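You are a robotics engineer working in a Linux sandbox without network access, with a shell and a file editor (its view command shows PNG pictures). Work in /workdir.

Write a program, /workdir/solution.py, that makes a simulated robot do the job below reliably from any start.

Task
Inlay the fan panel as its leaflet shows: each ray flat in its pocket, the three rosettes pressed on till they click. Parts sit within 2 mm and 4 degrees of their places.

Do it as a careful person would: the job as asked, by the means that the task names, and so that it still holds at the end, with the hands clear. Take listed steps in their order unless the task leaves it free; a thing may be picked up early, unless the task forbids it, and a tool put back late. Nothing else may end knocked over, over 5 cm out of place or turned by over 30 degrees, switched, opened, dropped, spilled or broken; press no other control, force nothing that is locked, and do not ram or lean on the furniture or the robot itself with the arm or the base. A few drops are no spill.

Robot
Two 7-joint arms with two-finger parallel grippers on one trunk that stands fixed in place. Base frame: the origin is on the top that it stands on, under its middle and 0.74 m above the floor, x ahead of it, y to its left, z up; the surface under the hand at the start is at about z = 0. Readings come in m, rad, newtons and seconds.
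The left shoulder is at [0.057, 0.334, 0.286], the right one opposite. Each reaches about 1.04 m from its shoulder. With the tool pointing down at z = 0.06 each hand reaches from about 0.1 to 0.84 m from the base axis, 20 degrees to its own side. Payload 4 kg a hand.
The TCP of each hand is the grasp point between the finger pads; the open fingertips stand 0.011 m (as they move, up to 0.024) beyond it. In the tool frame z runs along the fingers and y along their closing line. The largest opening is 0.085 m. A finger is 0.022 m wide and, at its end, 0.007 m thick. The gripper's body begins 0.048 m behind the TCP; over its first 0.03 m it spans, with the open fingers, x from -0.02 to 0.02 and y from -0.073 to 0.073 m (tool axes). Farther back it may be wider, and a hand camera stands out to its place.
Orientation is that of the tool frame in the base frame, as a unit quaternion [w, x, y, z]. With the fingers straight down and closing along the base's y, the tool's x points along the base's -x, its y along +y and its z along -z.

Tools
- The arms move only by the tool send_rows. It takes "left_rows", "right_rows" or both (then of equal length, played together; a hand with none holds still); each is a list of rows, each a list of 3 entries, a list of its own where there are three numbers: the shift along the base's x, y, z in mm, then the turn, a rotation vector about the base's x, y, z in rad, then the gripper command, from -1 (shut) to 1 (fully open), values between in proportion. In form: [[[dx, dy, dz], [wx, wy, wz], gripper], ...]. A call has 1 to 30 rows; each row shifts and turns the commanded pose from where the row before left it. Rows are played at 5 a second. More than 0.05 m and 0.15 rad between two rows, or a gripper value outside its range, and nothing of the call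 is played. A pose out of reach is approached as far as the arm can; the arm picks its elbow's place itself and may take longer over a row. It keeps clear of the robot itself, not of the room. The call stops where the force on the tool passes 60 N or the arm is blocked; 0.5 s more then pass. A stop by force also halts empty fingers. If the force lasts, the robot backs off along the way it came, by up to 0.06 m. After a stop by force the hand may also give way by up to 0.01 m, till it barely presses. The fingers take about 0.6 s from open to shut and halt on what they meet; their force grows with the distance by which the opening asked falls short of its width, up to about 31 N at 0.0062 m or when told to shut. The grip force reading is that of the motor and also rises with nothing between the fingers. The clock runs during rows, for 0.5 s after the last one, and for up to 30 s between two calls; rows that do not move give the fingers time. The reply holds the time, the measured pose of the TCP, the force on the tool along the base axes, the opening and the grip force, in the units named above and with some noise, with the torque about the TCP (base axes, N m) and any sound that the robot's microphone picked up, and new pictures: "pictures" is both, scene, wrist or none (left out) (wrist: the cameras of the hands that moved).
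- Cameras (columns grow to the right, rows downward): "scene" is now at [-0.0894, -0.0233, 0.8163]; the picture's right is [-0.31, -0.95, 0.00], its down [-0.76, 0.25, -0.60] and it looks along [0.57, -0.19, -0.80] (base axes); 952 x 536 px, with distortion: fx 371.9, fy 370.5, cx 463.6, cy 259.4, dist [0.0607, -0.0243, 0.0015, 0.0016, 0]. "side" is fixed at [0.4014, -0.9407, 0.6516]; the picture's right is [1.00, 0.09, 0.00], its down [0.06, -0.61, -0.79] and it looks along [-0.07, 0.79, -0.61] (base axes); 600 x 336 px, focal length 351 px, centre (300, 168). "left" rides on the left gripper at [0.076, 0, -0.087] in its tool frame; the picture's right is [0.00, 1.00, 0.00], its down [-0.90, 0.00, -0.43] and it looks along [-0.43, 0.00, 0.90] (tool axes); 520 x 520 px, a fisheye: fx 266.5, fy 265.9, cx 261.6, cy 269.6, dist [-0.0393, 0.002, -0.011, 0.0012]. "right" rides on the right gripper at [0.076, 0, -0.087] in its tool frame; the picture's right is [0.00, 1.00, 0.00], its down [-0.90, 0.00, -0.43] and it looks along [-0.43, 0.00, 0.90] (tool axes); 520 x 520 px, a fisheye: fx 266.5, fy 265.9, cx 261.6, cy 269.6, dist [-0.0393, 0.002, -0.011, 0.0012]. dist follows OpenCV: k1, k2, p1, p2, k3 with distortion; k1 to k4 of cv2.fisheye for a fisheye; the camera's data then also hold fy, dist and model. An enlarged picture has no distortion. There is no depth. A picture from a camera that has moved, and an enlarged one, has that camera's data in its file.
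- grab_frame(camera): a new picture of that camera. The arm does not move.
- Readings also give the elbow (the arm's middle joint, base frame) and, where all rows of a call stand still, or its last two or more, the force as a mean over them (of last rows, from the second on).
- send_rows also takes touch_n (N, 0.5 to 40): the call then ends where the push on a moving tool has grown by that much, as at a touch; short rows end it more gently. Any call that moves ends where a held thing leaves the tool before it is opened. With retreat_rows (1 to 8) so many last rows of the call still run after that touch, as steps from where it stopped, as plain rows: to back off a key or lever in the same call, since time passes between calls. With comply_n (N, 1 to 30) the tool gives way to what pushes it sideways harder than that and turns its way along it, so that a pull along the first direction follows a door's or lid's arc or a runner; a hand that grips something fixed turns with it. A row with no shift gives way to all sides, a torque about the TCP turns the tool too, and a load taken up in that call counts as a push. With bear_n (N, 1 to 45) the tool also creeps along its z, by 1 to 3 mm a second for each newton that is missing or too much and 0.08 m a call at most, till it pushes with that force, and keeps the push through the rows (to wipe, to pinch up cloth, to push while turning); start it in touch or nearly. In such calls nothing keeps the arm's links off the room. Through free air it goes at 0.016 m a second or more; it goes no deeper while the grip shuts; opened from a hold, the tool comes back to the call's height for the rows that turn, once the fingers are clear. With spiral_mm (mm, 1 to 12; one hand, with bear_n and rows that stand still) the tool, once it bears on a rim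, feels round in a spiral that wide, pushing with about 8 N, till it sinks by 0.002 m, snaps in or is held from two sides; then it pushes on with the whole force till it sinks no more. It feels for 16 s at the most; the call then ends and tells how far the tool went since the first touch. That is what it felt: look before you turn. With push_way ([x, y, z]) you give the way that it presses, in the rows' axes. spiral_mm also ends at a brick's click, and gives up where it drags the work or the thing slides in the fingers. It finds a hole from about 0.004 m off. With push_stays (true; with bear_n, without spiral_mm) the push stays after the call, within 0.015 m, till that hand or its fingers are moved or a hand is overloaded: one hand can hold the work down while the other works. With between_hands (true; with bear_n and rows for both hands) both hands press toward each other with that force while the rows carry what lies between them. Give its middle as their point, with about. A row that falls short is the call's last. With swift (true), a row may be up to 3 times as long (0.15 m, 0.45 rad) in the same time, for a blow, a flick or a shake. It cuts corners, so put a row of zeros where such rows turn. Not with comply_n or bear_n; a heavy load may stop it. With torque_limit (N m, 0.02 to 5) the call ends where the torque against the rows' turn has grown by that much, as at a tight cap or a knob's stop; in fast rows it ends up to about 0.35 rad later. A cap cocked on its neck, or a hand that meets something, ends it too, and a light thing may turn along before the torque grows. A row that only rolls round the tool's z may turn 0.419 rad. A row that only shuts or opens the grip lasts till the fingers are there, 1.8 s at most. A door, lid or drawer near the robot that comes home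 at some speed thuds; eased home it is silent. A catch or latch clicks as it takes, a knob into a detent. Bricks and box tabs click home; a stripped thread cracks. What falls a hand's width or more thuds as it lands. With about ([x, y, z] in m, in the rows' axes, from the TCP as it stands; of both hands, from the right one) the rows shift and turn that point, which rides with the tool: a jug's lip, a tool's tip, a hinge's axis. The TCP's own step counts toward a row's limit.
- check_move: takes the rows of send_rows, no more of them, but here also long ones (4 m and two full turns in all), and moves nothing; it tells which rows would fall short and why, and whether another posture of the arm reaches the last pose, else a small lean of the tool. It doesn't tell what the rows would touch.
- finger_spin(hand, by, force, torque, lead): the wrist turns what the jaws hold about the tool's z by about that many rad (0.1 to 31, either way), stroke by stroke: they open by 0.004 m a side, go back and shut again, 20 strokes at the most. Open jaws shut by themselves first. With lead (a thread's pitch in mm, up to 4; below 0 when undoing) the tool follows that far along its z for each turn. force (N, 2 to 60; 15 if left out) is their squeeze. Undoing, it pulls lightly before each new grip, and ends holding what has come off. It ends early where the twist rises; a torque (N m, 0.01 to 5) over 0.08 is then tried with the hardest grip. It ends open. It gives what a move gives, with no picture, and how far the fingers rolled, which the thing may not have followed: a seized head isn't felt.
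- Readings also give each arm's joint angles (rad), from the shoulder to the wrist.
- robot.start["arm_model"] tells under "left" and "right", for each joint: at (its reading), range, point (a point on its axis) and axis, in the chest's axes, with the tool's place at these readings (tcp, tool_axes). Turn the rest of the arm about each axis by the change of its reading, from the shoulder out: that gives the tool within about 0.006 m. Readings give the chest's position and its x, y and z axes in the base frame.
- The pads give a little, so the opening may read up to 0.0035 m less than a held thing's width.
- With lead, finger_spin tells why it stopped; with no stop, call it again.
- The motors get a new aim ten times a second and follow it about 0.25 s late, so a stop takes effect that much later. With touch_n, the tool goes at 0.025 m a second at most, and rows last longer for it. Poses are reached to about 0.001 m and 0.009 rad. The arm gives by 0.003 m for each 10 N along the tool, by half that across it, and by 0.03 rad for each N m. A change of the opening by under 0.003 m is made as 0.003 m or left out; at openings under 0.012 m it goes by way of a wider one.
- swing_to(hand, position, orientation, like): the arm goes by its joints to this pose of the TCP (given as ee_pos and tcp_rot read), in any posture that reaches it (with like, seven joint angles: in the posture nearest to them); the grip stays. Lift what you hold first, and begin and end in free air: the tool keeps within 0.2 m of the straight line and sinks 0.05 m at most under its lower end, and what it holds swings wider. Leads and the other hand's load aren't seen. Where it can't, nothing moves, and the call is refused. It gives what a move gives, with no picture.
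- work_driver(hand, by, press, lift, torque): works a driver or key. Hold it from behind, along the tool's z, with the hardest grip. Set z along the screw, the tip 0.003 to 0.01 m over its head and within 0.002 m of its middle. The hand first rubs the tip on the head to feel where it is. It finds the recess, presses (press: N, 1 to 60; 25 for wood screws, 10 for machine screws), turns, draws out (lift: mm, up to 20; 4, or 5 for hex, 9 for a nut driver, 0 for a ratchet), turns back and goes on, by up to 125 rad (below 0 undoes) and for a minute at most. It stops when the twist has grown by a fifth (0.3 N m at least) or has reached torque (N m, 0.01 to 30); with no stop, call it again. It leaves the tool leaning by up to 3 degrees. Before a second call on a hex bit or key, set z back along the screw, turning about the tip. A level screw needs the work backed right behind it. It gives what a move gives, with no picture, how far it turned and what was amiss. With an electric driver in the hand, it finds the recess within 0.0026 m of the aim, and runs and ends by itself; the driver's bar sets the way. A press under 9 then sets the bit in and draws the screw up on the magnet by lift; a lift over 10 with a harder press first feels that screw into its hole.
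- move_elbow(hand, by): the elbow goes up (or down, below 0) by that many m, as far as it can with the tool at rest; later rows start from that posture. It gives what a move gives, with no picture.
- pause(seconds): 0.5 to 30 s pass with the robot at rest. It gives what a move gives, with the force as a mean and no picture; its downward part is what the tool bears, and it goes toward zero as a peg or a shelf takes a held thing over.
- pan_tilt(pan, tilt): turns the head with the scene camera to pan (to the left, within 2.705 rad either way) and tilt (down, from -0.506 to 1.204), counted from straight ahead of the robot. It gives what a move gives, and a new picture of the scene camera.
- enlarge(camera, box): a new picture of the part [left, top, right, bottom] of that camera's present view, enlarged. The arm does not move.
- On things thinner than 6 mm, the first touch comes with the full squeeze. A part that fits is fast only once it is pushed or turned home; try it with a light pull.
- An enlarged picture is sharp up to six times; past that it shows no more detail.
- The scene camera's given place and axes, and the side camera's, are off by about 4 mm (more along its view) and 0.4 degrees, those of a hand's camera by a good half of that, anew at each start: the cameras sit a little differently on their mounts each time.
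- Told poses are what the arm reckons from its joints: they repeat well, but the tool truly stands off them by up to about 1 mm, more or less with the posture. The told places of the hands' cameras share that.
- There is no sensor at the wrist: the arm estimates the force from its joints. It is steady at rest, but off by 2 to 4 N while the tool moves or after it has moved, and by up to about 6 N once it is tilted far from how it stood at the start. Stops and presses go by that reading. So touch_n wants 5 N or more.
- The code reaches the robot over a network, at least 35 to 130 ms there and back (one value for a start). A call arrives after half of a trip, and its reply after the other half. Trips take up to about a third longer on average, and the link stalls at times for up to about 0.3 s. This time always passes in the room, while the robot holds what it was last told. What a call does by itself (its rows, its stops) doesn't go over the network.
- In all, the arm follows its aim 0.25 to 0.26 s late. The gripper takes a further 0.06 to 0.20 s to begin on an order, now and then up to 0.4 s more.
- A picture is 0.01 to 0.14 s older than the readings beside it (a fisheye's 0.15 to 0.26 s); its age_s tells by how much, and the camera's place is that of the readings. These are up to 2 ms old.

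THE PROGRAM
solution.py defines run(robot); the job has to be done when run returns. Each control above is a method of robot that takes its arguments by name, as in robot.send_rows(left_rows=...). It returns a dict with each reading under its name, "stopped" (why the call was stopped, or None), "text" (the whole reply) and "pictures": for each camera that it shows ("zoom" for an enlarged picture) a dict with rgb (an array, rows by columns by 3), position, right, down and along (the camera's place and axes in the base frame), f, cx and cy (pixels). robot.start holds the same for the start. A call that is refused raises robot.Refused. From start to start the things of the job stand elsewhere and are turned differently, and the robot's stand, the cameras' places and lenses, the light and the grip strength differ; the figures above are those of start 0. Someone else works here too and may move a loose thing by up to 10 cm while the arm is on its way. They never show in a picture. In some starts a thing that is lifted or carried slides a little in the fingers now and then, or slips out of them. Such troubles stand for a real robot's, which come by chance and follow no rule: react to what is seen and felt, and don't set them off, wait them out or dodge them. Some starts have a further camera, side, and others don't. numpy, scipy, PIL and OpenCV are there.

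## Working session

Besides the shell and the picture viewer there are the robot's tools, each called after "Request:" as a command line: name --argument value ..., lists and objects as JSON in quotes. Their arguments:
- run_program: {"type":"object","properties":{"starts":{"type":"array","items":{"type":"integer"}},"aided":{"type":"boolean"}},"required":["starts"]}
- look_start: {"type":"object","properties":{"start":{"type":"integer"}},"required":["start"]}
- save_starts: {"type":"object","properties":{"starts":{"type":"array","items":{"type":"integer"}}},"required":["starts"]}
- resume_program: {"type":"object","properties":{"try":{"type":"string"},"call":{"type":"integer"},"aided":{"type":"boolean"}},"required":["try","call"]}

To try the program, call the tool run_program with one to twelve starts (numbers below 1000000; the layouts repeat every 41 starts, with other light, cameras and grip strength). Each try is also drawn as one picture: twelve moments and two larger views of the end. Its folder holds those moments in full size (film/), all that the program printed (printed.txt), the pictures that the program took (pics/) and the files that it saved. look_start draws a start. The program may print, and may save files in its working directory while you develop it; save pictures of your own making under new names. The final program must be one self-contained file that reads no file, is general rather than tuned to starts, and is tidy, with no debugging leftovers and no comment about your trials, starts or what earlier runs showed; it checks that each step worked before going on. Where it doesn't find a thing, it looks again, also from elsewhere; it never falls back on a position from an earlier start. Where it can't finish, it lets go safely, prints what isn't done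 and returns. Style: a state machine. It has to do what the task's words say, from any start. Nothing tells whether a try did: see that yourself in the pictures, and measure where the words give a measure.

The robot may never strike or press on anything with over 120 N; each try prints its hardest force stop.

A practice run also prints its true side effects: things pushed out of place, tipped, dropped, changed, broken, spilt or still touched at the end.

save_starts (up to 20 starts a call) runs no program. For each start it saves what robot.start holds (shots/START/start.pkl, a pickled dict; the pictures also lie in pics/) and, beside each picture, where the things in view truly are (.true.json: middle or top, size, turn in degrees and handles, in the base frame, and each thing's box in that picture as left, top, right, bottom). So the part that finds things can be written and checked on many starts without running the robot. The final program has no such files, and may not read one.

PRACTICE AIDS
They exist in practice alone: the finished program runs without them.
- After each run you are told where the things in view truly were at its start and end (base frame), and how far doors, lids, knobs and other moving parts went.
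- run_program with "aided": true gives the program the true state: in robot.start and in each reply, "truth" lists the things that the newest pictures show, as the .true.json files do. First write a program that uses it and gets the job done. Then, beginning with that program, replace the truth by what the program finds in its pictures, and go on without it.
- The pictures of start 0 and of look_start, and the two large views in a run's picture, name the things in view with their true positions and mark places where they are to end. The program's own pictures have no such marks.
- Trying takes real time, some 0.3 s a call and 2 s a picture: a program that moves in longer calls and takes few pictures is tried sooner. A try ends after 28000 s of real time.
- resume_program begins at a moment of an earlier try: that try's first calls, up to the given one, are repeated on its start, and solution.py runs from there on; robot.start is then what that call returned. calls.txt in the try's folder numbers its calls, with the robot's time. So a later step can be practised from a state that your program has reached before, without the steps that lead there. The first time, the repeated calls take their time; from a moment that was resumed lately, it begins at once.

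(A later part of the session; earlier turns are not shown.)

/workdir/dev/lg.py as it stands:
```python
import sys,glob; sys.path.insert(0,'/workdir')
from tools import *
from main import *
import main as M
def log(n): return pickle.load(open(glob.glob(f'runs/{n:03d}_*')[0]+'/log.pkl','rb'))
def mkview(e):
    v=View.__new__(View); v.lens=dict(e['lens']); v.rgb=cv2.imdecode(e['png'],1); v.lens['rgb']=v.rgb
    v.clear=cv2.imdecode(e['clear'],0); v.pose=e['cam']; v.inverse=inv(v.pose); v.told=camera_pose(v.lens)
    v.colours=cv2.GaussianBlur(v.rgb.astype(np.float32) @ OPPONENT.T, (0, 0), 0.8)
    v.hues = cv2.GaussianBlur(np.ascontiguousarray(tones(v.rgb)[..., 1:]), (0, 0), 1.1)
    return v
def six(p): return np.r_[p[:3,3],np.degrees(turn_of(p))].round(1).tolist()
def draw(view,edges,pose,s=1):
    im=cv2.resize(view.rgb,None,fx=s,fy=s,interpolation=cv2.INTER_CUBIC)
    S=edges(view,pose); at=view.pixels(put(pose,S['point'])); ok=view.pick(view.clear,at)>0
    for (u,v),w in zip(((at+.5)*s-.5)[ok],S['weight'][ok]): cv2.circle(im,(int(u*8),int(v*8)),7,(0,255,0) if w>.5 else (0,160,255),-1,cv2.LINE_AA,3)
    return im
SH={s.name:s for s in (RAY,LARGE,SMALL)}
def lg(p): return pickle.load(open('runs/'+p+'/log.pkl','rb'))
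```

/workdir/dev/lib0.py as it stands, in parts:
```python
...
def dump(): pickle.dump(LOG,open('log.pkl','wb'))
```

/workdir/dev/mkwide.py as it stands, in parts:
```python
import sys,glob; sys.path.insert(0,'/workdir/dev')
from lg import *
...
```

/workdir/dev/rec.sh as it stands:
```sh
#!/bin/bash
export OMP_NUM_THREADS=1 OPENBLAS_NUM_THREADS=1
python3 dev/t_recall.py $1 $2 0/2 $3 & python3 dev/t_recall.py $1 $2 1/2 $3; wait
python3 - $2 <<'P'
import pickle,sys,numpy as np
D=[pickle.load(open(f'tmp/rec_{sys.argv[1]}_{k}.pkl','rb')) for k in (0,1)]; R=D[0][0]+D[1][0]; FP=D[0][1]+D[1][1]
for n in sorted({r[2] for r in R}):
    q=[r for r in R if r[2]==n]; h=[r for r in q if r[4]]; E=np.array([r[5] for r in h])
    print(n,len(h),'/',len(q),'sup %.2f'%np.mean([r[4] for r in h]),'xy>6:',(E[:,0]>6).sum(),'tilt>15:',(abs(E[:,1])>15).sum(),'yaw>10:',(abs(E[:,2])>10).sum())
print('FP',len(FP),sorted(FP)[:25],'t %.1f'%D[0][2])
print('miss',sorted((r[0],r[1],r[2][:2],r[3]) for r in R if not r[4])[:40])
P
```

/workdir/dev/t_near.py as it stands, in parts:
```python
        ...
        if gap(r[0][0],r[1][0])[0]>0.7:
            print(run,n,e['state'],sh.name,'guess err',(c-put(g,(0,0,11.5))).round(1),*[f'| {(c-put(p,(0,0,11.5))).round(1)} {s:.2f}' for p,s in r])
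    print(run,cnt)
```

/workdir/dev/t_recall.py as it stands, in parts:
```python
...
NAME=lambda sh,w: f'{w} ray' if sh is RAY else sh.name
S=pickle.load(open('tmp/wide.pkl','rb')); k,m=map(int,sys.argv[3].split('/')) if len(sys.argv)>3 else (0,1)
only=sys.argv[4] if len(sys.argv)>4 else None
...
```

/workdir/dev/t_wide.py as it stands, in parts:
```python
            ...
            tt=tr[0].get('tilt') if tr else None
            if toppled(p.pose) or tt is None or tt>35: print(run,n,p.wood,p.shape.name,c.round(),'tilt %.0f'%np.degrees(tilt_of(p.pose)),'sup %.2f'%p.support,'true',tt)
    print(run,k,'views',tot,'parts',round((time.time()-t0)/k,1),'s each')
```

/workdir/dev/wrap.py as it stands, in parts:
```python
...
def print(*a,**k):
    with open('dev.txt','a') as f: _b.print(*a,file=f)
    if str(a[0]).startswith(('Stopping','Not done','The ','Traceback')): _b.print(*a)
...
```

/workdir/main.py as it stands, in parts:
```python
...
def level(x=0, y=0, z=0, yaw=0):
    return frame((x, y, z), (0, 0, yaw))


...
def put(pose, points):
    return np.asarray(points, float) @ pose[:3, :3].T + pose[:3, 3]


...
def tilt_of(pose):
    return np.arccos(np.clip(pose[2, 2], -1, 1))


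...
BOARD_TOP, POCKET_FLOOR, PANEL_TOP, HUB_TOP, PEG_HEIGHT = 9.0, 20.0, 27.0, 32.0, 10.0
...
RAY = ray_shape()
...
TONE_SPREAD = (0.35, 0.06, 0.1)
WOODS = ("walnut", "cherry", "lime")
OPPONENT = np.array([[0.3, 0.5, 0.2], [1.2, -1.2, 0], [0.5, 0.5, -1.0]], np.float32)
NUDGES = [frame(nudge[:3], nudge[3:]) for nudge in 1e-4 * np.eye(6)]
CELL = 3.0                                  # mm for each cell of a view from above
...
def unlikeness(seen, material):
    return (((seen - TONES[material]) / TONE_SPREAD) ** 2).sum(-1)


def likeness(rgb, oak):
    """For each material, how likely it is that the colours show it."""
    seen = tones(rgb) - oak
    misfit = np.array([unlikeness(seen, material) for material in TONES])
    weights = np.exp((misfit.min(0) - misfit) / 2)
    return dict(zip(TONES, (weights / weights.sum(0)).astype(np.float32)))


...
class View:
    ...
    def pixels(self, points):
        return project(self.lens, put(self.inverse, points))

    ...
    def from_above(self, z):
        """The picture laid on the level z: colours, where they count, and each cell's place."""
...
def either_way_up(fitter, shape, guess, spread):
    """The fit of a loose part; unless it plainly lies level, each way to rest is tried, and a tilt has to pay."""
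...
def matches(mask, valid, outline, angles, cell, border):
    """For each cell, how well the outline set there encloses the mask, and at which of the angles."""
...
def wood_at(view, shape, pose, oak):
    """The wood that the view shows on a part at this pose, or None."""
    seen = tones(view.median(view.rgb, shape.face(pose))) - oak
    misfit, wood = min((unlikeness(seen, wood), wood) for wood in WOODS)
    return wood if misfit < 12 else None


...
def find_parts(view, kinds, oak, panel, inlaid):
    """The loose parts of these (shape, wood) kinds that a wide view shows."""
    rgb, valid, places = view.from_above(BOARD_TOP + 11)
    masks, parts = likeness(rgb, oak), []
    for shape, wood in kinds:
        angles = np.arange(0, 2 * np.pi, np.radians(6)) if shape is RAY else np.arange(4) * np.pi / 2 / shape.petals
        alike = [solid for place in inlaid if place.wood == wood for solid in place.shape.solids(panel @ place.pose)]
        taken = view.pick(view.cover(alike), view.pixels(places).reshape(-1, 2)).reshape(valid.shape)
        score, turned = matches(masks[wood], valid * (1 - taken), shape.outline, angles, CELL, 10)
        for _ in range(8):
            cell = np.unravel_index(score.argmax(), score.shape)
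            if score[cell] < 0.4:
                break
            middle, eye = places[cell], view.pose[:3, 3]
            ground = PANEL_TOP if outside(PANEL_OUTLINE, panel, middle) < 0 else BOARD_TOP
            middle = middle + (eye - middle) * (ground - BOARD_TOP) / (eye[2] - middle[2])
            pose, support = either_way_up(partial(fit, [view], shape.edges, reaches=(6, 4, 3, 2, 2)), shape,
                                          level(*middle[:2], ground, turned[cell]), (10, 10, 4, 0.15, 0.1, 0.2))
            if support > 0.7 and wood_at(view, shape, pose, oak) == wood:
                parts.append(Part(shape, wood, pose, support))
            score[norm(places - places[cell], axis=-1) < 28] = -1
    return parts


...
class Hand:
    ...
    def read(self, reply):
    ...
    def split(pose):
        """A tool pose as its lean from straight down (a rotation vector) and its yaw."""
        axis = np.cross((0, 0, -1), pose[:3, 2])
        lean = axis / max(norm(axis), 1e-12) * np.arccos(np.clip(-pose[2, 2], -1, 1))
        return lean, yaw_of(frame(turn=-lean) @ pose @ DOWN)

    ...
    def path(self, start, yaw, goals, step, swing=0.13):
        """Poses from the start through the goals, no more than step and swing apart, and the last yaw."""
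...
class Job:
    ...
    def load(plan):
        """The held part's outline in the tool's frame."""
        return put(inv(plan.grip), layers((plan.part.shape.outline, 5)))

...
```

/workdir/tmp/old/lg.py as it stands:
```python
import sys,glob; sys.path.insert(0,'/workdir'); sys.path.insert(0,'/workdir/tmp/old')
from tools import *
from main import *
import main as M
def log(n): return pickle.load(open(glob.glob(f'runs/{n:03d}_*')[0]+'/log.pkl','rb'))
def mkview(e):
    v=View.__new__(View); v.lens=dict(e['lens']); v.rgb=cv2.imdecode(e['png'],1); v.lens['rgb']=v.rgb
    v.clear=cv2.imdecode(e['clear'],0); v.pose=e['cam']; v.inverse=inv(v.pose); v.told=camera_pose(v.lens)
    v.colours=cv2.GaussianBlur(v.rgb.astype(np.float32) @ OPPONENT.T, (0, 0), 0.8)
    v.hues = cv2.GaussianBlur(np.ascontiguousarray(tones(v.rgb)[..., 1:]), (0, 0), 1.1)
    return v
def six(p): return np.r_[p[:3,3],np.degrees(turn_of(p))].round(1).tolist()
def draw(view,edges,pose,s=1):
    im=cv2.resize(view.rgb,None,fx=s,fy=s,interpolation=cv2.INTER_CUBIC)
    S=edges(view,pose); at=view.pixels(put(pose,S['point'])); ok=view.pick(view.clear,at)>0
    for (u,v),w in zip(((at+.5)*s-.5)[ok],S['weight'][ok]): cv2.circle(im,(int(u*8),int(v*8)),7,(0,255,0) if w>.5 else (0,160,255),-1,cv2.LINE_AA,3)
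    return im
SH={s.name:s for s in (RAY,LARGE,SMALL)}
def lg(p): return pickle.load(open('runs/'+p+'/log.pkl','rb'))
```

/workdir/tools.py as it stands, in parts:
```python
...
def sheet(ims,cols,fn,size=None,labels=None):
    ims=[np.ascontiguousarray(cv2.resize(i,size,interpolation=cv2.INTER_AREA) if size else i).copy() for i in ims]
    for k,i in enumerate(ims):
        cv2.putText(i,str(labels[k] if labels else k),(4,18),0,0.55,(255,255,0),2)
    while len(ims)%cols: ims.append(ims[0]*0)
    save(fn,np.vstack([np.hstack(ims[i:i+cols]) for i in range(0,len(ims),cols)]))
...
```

```bash
cd /workdir && cat > /tmp/d.py <<'E'
import sys; sys.path.insert(0,'/workdir/dev')
from lg import *
S={(e['run'],e['n']):e for e in pickle.load(open('tmp/wide.pkl','rb'))}
R=sum((pickle.load(open(f'tmp/rec_{sys.argv[1]}_{k}.pkl','rb'))[0] for k in(0,1)),[]); ims=[]
for r in sorted(R,key=lambda r:r[:2]):
    if r[4] or r[2]!='lime ray': continue
    e=S[r[:2]]; v=mkview(e); oak=e['hand']['oak']; rgb,valid,places=v.from_above(BOARD_TOP+11); masks=likeness(rgb,oak)
    t=[t for t in e['hand']['truth'] if t['name']=='lime ray' and norm(1000*np.array(t['centre'][:2])-r[3])<2][0]
    c=1000*np.array(t['centre']); pose=level(*c[:2],c[2]-11.5,np.radians(t['yaw']))
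    near=norm(places[...,:2]-c[:2],axis=-1)<15; sc=[]
    for m in (masks['lime']+masks['paper'],masks['lime']):
        score,turned=matches(m,valid,RAY.outline,np.arange(0,2*np.pi,np.radians(6)),CELL,10)
        cell=np.unravel_index(np.where(near,score,-1).argmax(),score.shape); sc.append(score[cell])
    p,s=either_way_up(partial(fit,[v],RAY.edges,reaches=(6,4,3,2,2)),RAY,level(*places[cell][:2],BOARD_TOP,turned[cell]),(10,10,4,0.15,0.1,0.2))
    print(e['run'],e['n'],c[:2],'score %.2f %.2f'%tuple(sc[::-1]),'sup %.2f'%s,wood_at(v,RAY,p,oak),'guess err',(c-places[cell])[:2].round(),'err',(c-put(p,(0,0,11.5))).round(1),'tilt %.0f'%np.degrees(tilt_of(p)))
    if s<0.7 and len(ims)<12:
        im=draw(v,RAY.edges,p,4); u,w=(v.pixels(c)*4).astype(int); im=cv2.copyMakeBorder(im,260,260,260,260,0); ims.append(im[w+60:w+460,u:u+520])
sheet(ims,3,'v.png',(520,400),['']*len(ims))
E
export OMP_NUM_THREADS=1 OPENBLAS_NUM_THREADS=1; python3 /tmp/d.py base
```

```text
039_start10 8 [295. 240.] score 0.75 0.82 sup 0.68 lime guess err [0. 1.] err [ 4.7 -0.2  4.8] tilt 122
039_start11 7 [415. 240.] score 0.72 0.82 sup 0.65 lime guess err [5. 0.] err [-0.5  0.9  3.5] tilt 0
039_start14 7 [415. 190.] score 0.63 0.89 sup 0.60 lime guess err [3. 1.] err [0.6 0.2 2.3] tilt 0
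039_start15 8 [293. 291.] score 0.55 0.84 sup 0.68 lime guess err [-3.  2.] err [-3.9  2.8 -5.2] tilt 3
039_start16 7 [415. 140.] score 0.73 0.87 sup 0.68 lime guess err [ 5. -0.] err [1.7 0.  2.2] tilt 0
039_start16 8 [295. 140.] score 0.63 0.89 sup 0.64 lime guess err [ 1. -0.] err [ 1.8 -0.4  1.6] tilt 0
039_start17 7 [415. 240.] score 0.63 0.88 sup 0.67 lime guess err [1. 2.] err [-3.9 -0.1  5.4] tilt 0
039_start17 8 [295. 240.] score 0.54 0.88 sup 0.65 lime guess err [-3.  0.] err [1.5 0.2 5.4] tilt 0
040_start14 7 [415. 190.] score 0.62 0.88 sup 0.69 lime guess err [2. 0.] err [-2.8  0.6  4.8] tilt 8
040_start14 8 [295. 190.] score 0.53 0.88 sup 0.65 lime guess err [-0.  0.] err [0.6 0.6 1.5] tilt 0
040_start19 7 [415. 190.] score 0.69 0.86 sup 0.64 lime guess err [ 2. -0.] err [-2.  -0.3  5. ] tilt 0
040_start19 8 [295. 190.] score 0.63 0.84 sup 0.63 lime guess err [-0. -2.] err [ 2.6 -0.5  4.7] tilt 0
040_start21 7 [415. 190.] score 0.66 0.87 sup 0.65 lime guess err [3. 1.] err [-1.7  0.5  3.2] tilt 0
040_start22 7 [415. 240.] score 0.67 0.83 sup 0.69 lime guess err [3. 2.] err [-3.4 -0.2  5.5] tilt 7
040_start23 8 [295. 240.] score 0.66 0.76 sup 0.63 lime guess err [-3.  0.] err [0.9 0.4 0.2] tilt 122
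041_start25 7 [415. 240.] score 0.58 0.90 sup 0.66 lime guess err [1. 1.] err [-1.1  1.6  2.6] tilt 2
041_start25 9 [ 497. -413.] score 0.45 0.56 sup 0.50 lime guess err [ 6. -1.] err [ 0.  -2.3  0.4] tilt 4
041_start27 7 [415. 340.] score 0.73 0.85 sup 0.65 lime guess err [5. 3.] err [-0.6  0.1  4.1] tilt 0
041_start28 7 [415. 240.] score 0.67 0.90 sup 0.62 lime guess err [ 1. -1.] err [-1.7 -1.1  4.2] tilt 0
041_start28 8 [295. 240.] score 0.61 0.89 sup 0.61 lime guess err [-1. -3.] err [ 0.8 -1.7  2.7] tilt 0
041_start30 7 [415. 190.] score 0.75 0.83 sup 0.69 lime guess err [2. 0.] err [-3.7 -0.6  4.5] tilt 0
041_start30 10 [ 514. -410.] score 0.66 0.85 sup 0.68 lime guess err [3. 3.] err [ 2.3 -0.   2.6] tilt 0
042_start32 7 [411. 192.] score 0.71 0.88 sup 0.66 lime guess err [ 0. -1.] err [-1.6 -0.5  2.3] tilt 0
042_start32 8 [291. 188.] score 0.63 0.85 sup 0.68 lime guess err [-1.  2.] err [-0.4  0.1  1.5] tilt 0
042_start33 8 [295. 190.] score 0.49 0.82 sup 0.64 lime guess err [-2.  2.] err [0.6 0.7 2.5] tilt 0
042_start35 7 [410. 239.] score 0.64 0.86 sup 0.63 lime guess err [5. 4.] err [-0.5  1.6  4.5] tilt 0
042_start36 7 [415. 240.] score 0.68 0.91 sup 0.67 lime guess err [2. 2.] err [-2.5  1.8  5. ] tilt 0
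042_start37 7 [415. 240.] score 0.63 0.87 sup 0.63 lime guess err [ 2. -1.] err [-2.7 -0.5  3.9] tilt 0
042_start37 8 [295. 240.] score 0.53 0.90 sup 0.64 lime guess err [-1. -0.] err [-0.3  0.1  2.2] tilt 0
042_start40 7 [415. 140.] score 0.60 0.89 sup 0.68 lime guess err [3. 2.] err [-1.1  1.8  3.1] tilt 0
045_start100 9 [ 497. -313.] score 0.50 0.59 sup 0.63 lime guess err [ 7. -3.] err [0.5 0.1 2.8] tilt 3
045_start101 8 [295. 190.] score 0.50 0.87 sup 0.70 lime guess err [-2.  2.] err [-2.6  2.2 -2.2] tilt 0
045_start103 7 [415. 190.] score 0.58 0.86 sup 0.61 lime guess err [3. 2.] err [-1.2  1.   4.3] tilt 0
045_start103 8 [295. 190.] score 0.49 0.84 sup 0.65 lime guess err [-1.  0.] err [1.  0.6 1.5] tilt 0
045_start105 7 [415. 240.] score 0.75 0.85 sup 0.63 lime guess err [ 1. -0.] err [-2.2 -0.3  4.7] tilt 0
045_start105 8 [295. 240.] score 0.64 0.82 sup 0.59 lime guess err [-1.  0.] err [1.2 0.9 4.1] tilt 0
045_start106 7 [415. 190.] score 0.72 0.88 sup 0.68 lime guess err [2. 1.] err [-5.   1.5  5. ] tilt 7
045_start107 7 [415. 240.] score 0.64 0.92 sup 0.62 lime guess err [3. 0.] err [-0.5  0.8  4. ] tilt 0
045_start108 8 [295. 290.] score 0.56 0.87 sup 0.65 lime guess err [-1.  1.] err [ 3.2 -0.8  5.2] tilt 0
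045_start110 7 [295. 240.] score 0.39 0.88 sup 0.99 lime guess err [ 1. -0.] err [-0.3 -0.3  5.2] tilt 0
045_start110 8 [415. 240.] score 0.37 0.86 sup 0.98 lime guess err [2. 0.] err [ 0.3 -0.4  2.2] tilt 0
047_start112 7 [415. 190.] score 0.70 0.86 sup 0.69 lime guess err [ 4. -0.] err [-4.2 -1.1  5.2] tilt 8
047_start112 8 [295. 190.] score 0.64 0.89 sup 0.63 lime guess err [-0. -1.] err [ 2.  -0.3  4.6] tilt 0
047_start113 7 [295. 190.] score 0.29 0.80 sup 0.97 lime guess err [ 0. -0.] err [-0.9 -1.4  5.6] tilt 0
047_start113 8 [415. 190.] score 0.30 0.81 sup 0.99 lime guess err [ 0. -0.] err [ 0.3 -1.5  3.3] tilt 0
047_start113 8 [295. 190.] score 0.35 0.78 sup 0.55 lime guess err [ 0. -0.] err [ 1.1 -0.   3. ] tilt 0
047_start113 9 [ 245. -383.] score 0.34 0.79 sup 0.99 lime guess err [0. 0.] err [0.1 0.4 3. ] tilt 0
047_start114 7 [411. 192.] score 0.26 0.58 sup 0.80 lime guess err [2. 5.] err [-2.7  0.2  1.5] tilt 4
047_start114 7 [291. 188.] score 0.35 0.83 sup 0.99 lime guess err [-1.  1.] err [-2.   0.7  4.7] tilt 0
047_start114 8 [411. 192.] score 0.21 0.65 sup 0.81 lime guess err [-3.  1.] err [-1.6  0.8  2.1] tilt 2
047_start114 9 [ 211. -367.] score 0.34 0.78 sup 0.91 lime guess err [-3. -1.] err [ 0.3 -1.3  4.8] tilt 2
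047_start114 10 [ 545. -400.] score 0.36 0.74 sup 0.95 lime guess err [ 6. -2.] err [ 1.5 -1.1 -1.4] tilt 7
047_start117 8 [410. 239.] score 0.51 0.84 sup 0.62 lime guess err [ 3. -1.] err [-2.3  0.   4.4] tilt 0
047_start117 8 [290. 236.] score 0.38 0.90 sup 0.98 lime guess err [ 0. -1.] err [-0.9 -0.3  4.7] tilt 0
047_start117 9 [290. 236.] score 0.45 0.87 sup 0.67 lime guess err [-3. -0.] err [ 0.7 -0.9  2.1] tilt 0
047_start119 7 [415. 240.] score 0.65 0.89 sup 0.67 lime guess err [ 2. -1.] err [-1.9 -1.   4.1] tilt 0
047_start119 9 [ 241. -323.] score 0.28 0.76 sup 0.98 lime guess err [1. 2.] err [ 1.1 -0.6  1.2] tilt 0
047_start121 7 [415. 290.] score 0.68 0.86 sup 0.66 lime guess err [3. 1.] err [-1.6 -0.4  4. ] tilt 0
```

View /workdir/v.png

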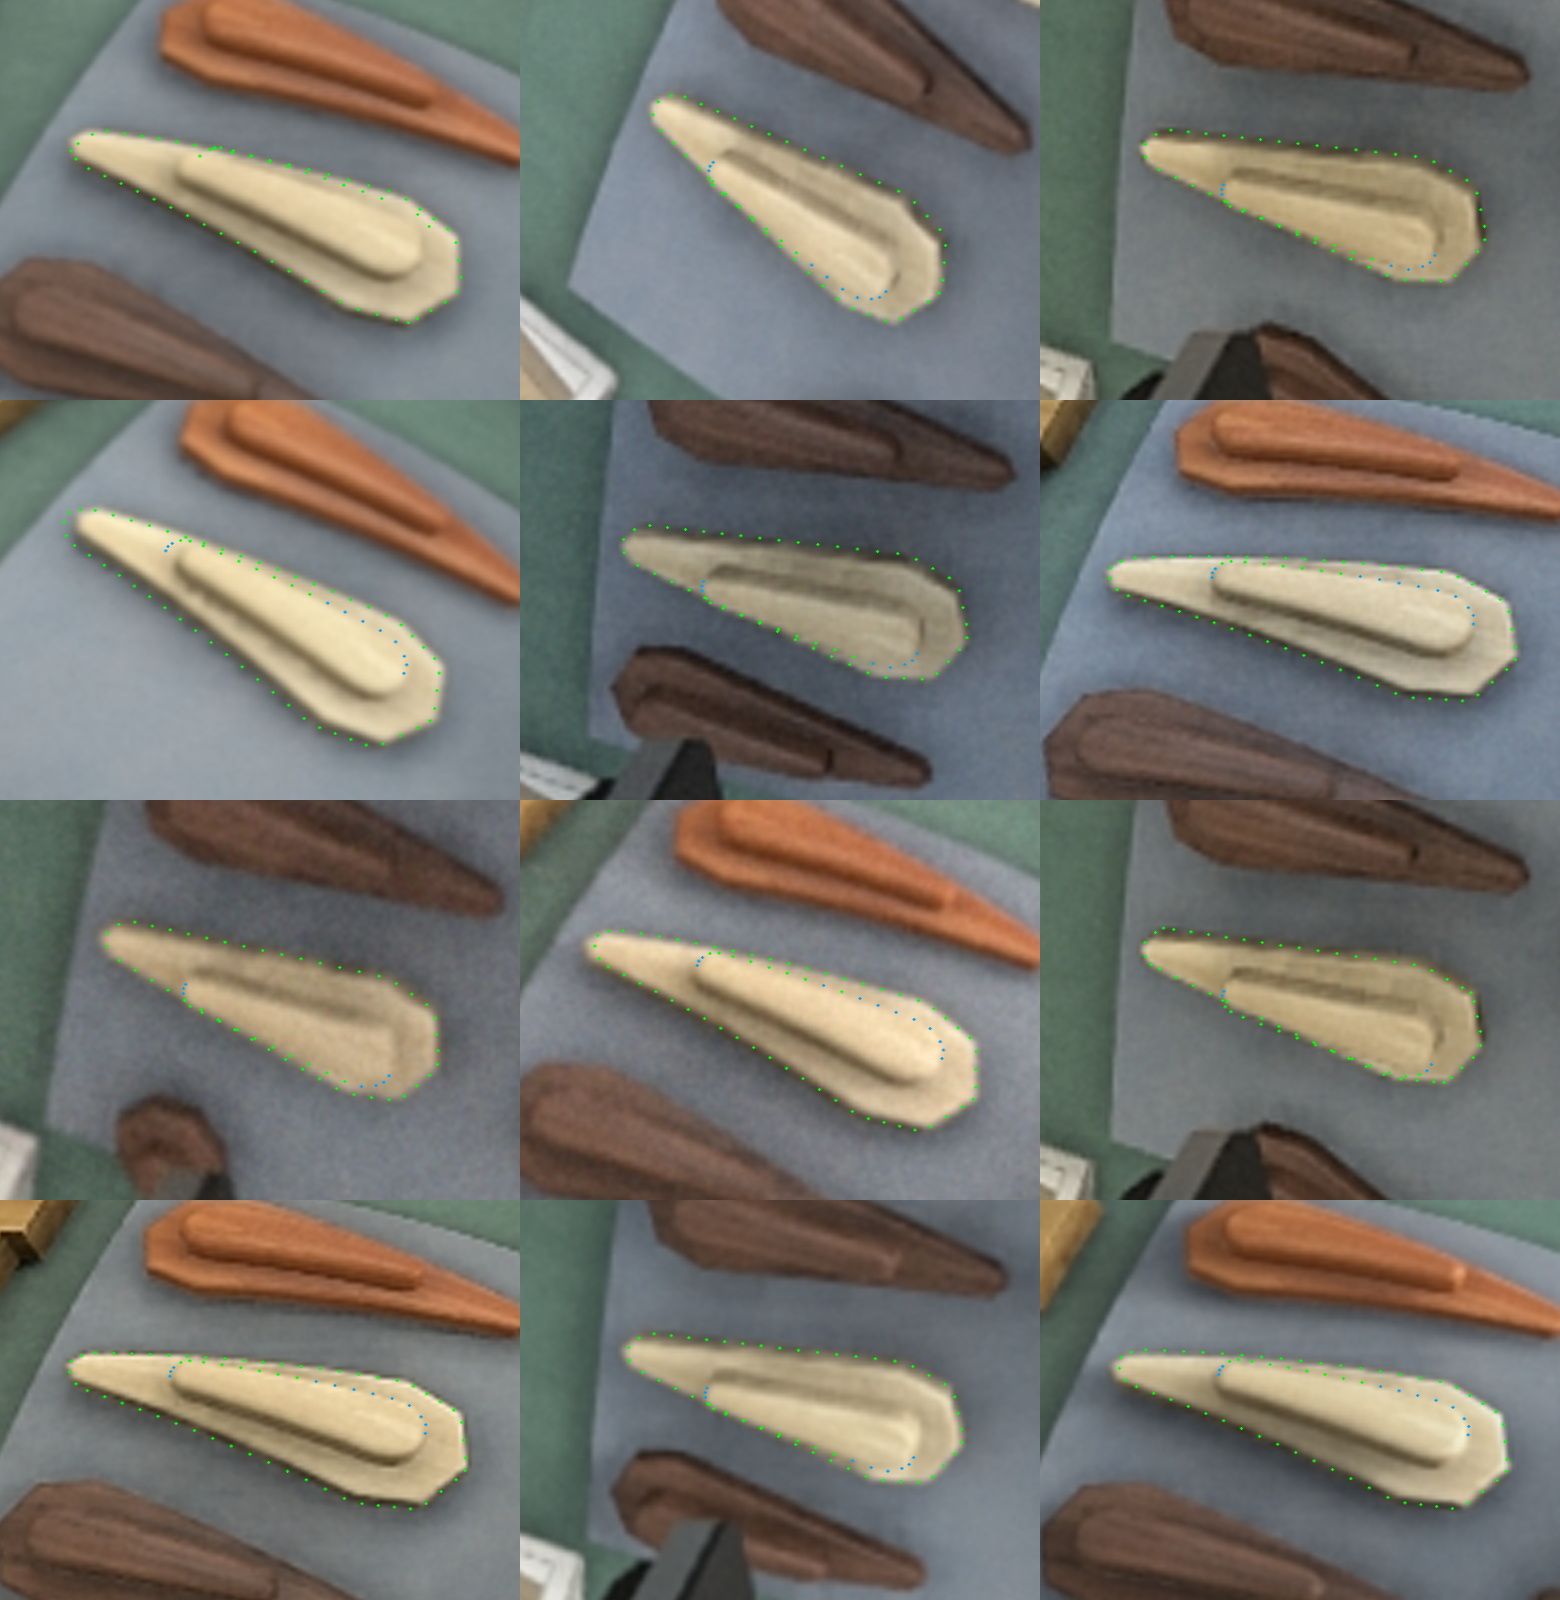

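```bash
cd /workdir && python3 - <<'E'
s=open('main.py').read()
def rep(a,b):
    global s
    assert s.count(a)==1,(s.count(a),a)
    s=s.replace(a,b)
rep('''WOODS = ("walnut", "cherry", "lime")
''','''WOODS = {"walnut": ["walnut"], "cherry": ["cherry"], "lime": ["lime", "paper"]}     # bright light bleaches lime
''')
rep('''    misfit, wood = min((unlikeness(seen, wood), wood) for wood in WOODS)
''','''    misfit, wood = min((unlikeness(seen, look), wood) for wood, looks in WOODS.items() for look in looks)
''')
rep('''        score, turned = matches(masks[wood], valid * (1 - taken), shape.outline, angles, CELL, 10)
''','''        mask = sum(masks[look] for look in WOODS[wood])
        score, turned = matches(mask, valid * (1 - taken), shape.outline, angles, CELL, 10)
''')
rep('''            if support > 0.7 and wood_at(view, shape, pose, oak) == wood:
''','''            if support + score[cell] / 2 > 0.92 and wood_at(view, shape, pose, oak) == wood:
''')
open('main.py','w').write(s)
E
time dev/rec.sh main.py v1; cat dev/t_leaf2.py
```

```text
cherry ray 156 / 156 sup 0.93 xy>6: 0 tilt>15: 0 yaw>10: 0
large rosette 98 / 98 sup 0.99 xy>6: 0 tilt>15: 0 yaw>10: 0
lime ray 328 / 329 sup 0.88 xy>6: 1 tilt>15: 2 yaw>10: 0
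small rosette 207 / 207 sup 0.96 xy>6: 0 tilt>15: 0 yaw>10: 0
walnut ray 274 / 275 sup 0.96 xy>6: 0 tilt>15: 2 yaw>10: 0
FP 10 [('039_start14', 9, 'walnut', 'small rosette', [458.0, -343.0, 11.0], np.float64(0.63)), ('040_start14', 9, 'walnut', 'small rosette', [459.0, -343.0, 11.0], np.float64(0.6)), ('040_start16', 7, 'walnut', 'small rosette', [471.0, 100.0, 11.0], np.float64(0.79)), ('040_start19', 9, 'walnut', 'small rosette', [367.0, -537.0, 10.0], np.float64(0.59)), ('041_start26', 7, 'walnut', 'small rosette', [475.0, 313.0, 10.0], np.float64(0.7)), ('041_start28', 7, 'walnut', 'small rosette', [507.0, 273.0, 29.0], np.float64(0.64)), ('045_start107', 7, 'walnut', 'small rosette', [476.0, 198.0, 11.0], np.float64(0.58)), ('045_start108', 7, 'walnut', 'small rosette', [476.0, 312.0, 10.0], np.float64(0.64)), ('045_start108', 10, 'lime', 'ray', [247.0, -298.0, 9.0], np.float64(0.67)), ('047_start119', 7, 'walnut', 'small rosette', [494.0, 336.0, 12.0], np.float64(0.6))] t 3.4
miss [('041_start25', 9, 'li', [497.0, -413.0]), ('042_start40', 8, 'wa', [355.0, 140.0])]
import sys; sys.path.insert(0,'/workdir/dev')
from lg import *
from t_plan import world
import os
for n in sorted(map(int,os.listdir('shots'))):
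    class R: start=pickle.load(open(f'shots/{n}/start.pkl','rb'))
    panel,leaf,_=world(n); out=[]
    for name in('right','left'):
        h=Hand(R,name); view=View(R.start['pictures'][name],h)
        spots = view.pixels(put(panel, layers((inset(PANEL_OUTLINE[:61], 7)[2:-2], PANEL_TOP))))
        c,r = np.rint(spots[view.pick(view.clear, spots) > 0]).astype(int).T
        if len(c)<5: out.append('no panel'); continue
        oak = np.median(tones(view.rgb[r,c]), 0)
        kernel = np.zeros((int(LEAFLET_WIDTH / CELL) | 1, 25), np.float32); kernel[:, 14:] = 1 / kernel[:, 14:].size
        rgb, valid, places = view.from_above(0)
        paper = likeness(rgb, oak)["paper"] * valid
        b,f = (cv2.filter2D(paper, -1, side, borderType=cv2.BORDER_CONSTANT) for side in (kernel, kernel[:, ::-1].copy()))
        s=b-f; c=np.unravel_index(s.argmax(), s.shape); out.append(f'{s[c]:.2f}{(places[c]-leaf)[:2].round().astype(int).tolist()}')
    print(n,*out,end=' | ')
real	6m13.494s
user	11m54.484s
sys	0m1.260s
```

```bash
cd /workdir && python3 - <<'E'
s=open('main.py').read()
def rep(a,b):
    global s
    assert s.count(a)==1,(s.count(a),a)
    s=s.replace(a,b)
rep('''            if support + score[cell] / 2 > 0.92 and wood_at(view, shape, pose, oak) == wood:
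''','''            enough = 0.9 - score[cell] / 2 if shape is RAY else 0.7     # a ray's shaded side hardly shows
            if support > enough and wood_at(view, shape, pose, oak) == wood:
''')
open('main.py','w').write(s)
E
grep -H -m1 "survey leaflet" runs/04[0-7]*/dev.txt | sed 's/runs.//; s/.dev.txt.*leaflet//' | tr '\n' ';'; cat dev/t_leaf.py; grep -n "leaflet" dev/wrap.py; ls runs/047_start113/pics | head -14; python3 -c "
import pickle;L=pickle.load(open('runs/047_start113/log.pkl','rb'))
for e in L[:9]: print(e['kind'],e['state'],e['hand']['name'],e['cam'][:3,3].round(),[t['name'] for t in e['hand']['truth'] or [] if 'leaf' in t['name']])"
```

```text
040_start14 None;040_start16 [ 531.795 -140.005    0.   ];040_start19 [ 520.04 -100.66    0.  ];040_start21 [529.98 -94.52   0.  ];040_start22 [520.75 -55.85   0.  ];040_start23 [527.47 -69.83   0.  ];041_start24 [ 521.715 -102.585    0.   ];041_start25 [534.06 -48.44   0.  ];041_start26 [522.985  -2.615   0.   ];041_start27 [530.48  37.98   0.  ];041_start28 [ 534.88 -109.22    0.  ];041_start29 None;041_start30 [ 531.515 -119.685    0.   ];041_start31 [523.255 -90.945   0.   ];042_start32 [ 536.845 -107.155    0.   ];042_start33 [ 518.84 -106.66    0.  ];042_start35 [531.595  -5.105   0.   ];042_start36 [529.165 -51.035   0.   ];042_start37 [519.645 -40.255   0.   ];042_start39 None;042_start40 [ 524.59 -159.81    0.  ];042_start42 [ 472.3 -160.5    0. ];043_start29 None;043_start32 [ 536.845 -107.155    0.   ];044_start29 None;044_start32 [ 536.845 -107.155    0.   ];045_start100 None;045_start101 [ 518.495 -107.005    0.   ];045_start102 [482.78  15.18   0.  ];045_start103 [533.02 -88.88   0.  ];045_start104 [519.855 -54.445   0.   ];045_start105 [527.905 -64.795   0.   ];045_start106 [ 519.985 -103.515    0.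   ];045_start107 [531.015 -93.685   0.   ];045_start108 None;045_start109 [533.65  48.95   0.  ];045_start110 None;045_start111 [527.56 -75.84   0.  ];046_start105 [527.905 -61.795   0.   ];047_start112 [ 531.13 -123.67    0.  ];047_start113 None;047_start114 None;047_start115 [ 522.73 -103.97    0.  ];047_start116 [476.23 -42.27   0.  ];047_start117 [529.32  -7.88   0.  ];047_start118 [529.895 -53.005   0.   ];047_start119 [521.45 -45.75   0.  ];047_start120 [472.725 115.425   0.   ];047_start121 [532.73  11.33   0.  ];047_start122 [ 521.345 -156.055    0.   ];047_start124 [ 473.8 -156.7    0. ];import sys; sys.path.insert(0,'/workdir/dev')
from lg import *
for run in sys.argv[1:]:
    L=lg(run); out=[]
    for n,e in enumerate(L[:11]):
        oak=[x['hand']['oak'] for x in L if x['hand']['name']==e['hand']['name'] and x['hand']['oak'] is not None][0]
        view=mkview(e)
        kernel = np.zeros((int(LEAFLET_WIDTH / CELL) | 1, 25), np.float32); kernel[:, 14:] = 1 / kernel[:, 14:].size
        rgb, valid, places = view.from_above(0)
        paper = likeness(rgb, oak)["paper"] * valid
        b,f = (cv2.filter2D(paper, -1, side, borderType=cv2.BORDER_CONSTANT) for side in (kernel, kernel[:, ::-1].copy()))
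        s=b-f; c=np.unravel_index(s.argmax(), s.shape); out.append(f'{n}:{s[c]:.2f}{places[c][:2].round().astype(int).tolist()}')
    print(run,' '.join(out))
93:        print(f'[{max(h.reply["t"] for h in s.hands):.0f} c{_CALLS[0]}] {name}',(f'{p.hand.name} {p.place.name} cost {p.cost:.0f} from {p.part.pose[:3,3].round()} lean {np.degrees(norm(Hand.split(p.pick)[0])):.0f}' if name=='approach' else f'leaflet {s.leaflet}' if name=='survey' else ''),flush=True)
000_left.json
000_left.png
000_right.json
000_right.png
000_scene.json
000_scene.png
000_side.json
000_side.png
001_right.json
001_right.png
006_right.json
006_right.png
009_right.json
009_right.png
findpanel find_panel right [ 424. -216.  368.] ['fan panel leaflet']
panel calibrate_cameras right [284. -72. 327.] ['fan panel leaflet']
panel calibrate_cameras right [ 347. -141.  257.] []
panel calibrate_cameras right [411. -94. 326.] ['fan panel leaflet']
panel calibrate_cameras left [ 287. -117.  328.] ['fan panel leaflet']
panel calibrate_cameras left [348. -46. 258.] ['fan panel leaflet']
panel calibrate_cameras left [412. -94. 328.] ['fan panel leaflet']
wide survey left [237. 252. 330.] []
wide survey left [399. 249. 330.] []
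```

```bash
cd /workdir && cat > dev/mkleaf.py <<'E'
import sys,glob; sys.path.insert(0,'/workdir/dev')
from lg import *
out=[]
for d in sorted(glob.glob('runs/*/log.pkl')):
    run=d.split('/')[1]
    if run[:3] not in sys.argv[1:]: continue
    L=pickle.load(open(d,'rb'))
    t=[t for e in L[:20] for t in e['hand']['truth'] or [] if 'leaflet' in t['name']]
    if not t: continue
    oak={h:[x['hand']['oak'] for x in L if x['hand']['name']==h and x['hand']['oak'] is not None][0] for h in('left','right')}
    es=[dict({k:e[k] for k in('png','clear','lens','cam','state')},oak=oak[e['hand']['name']],hand=e['hand']['name']) for e in L[:12] if e['state'] in('find_panel','calibrate_cameras','survey')]
    out.append((run,1000*np.array(t[0]['centre']),es))
print(len(out)); pickle.dump(out,open('tmp/leaf.pkl','wb'))
E
python3 dev/mkleaf.py 039 040 041 042 045 047
cat > /tmp/l.py <<'E'
import sys; sys.path.insert(0,'/workdir/dev')
from lg import *
S=pickle.load(open('tmp/leaf.pkl','rb')); ims=[]
for run,c,es in S:
    if run not in('047_start113','047_start114','045_start100','045_start110','041_start29','040_start14'): continue
    for e in (es[0],es[3]):
        v=mkview(e); rgb,valid,places=v.from_above(0); m=likeness(rgb,e['oak'])
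        ims+=[v.rgb,(np.dstack([m['paper'],m['lime'],m['board']+m['grey']])*valid[...,None]*255).clip(0,255).astype(np.uint8)]
sheet(ims,4,'v.png',(400,330),['']*len(ims))
E
python3 /tmp/l.py
```

```text
52
```

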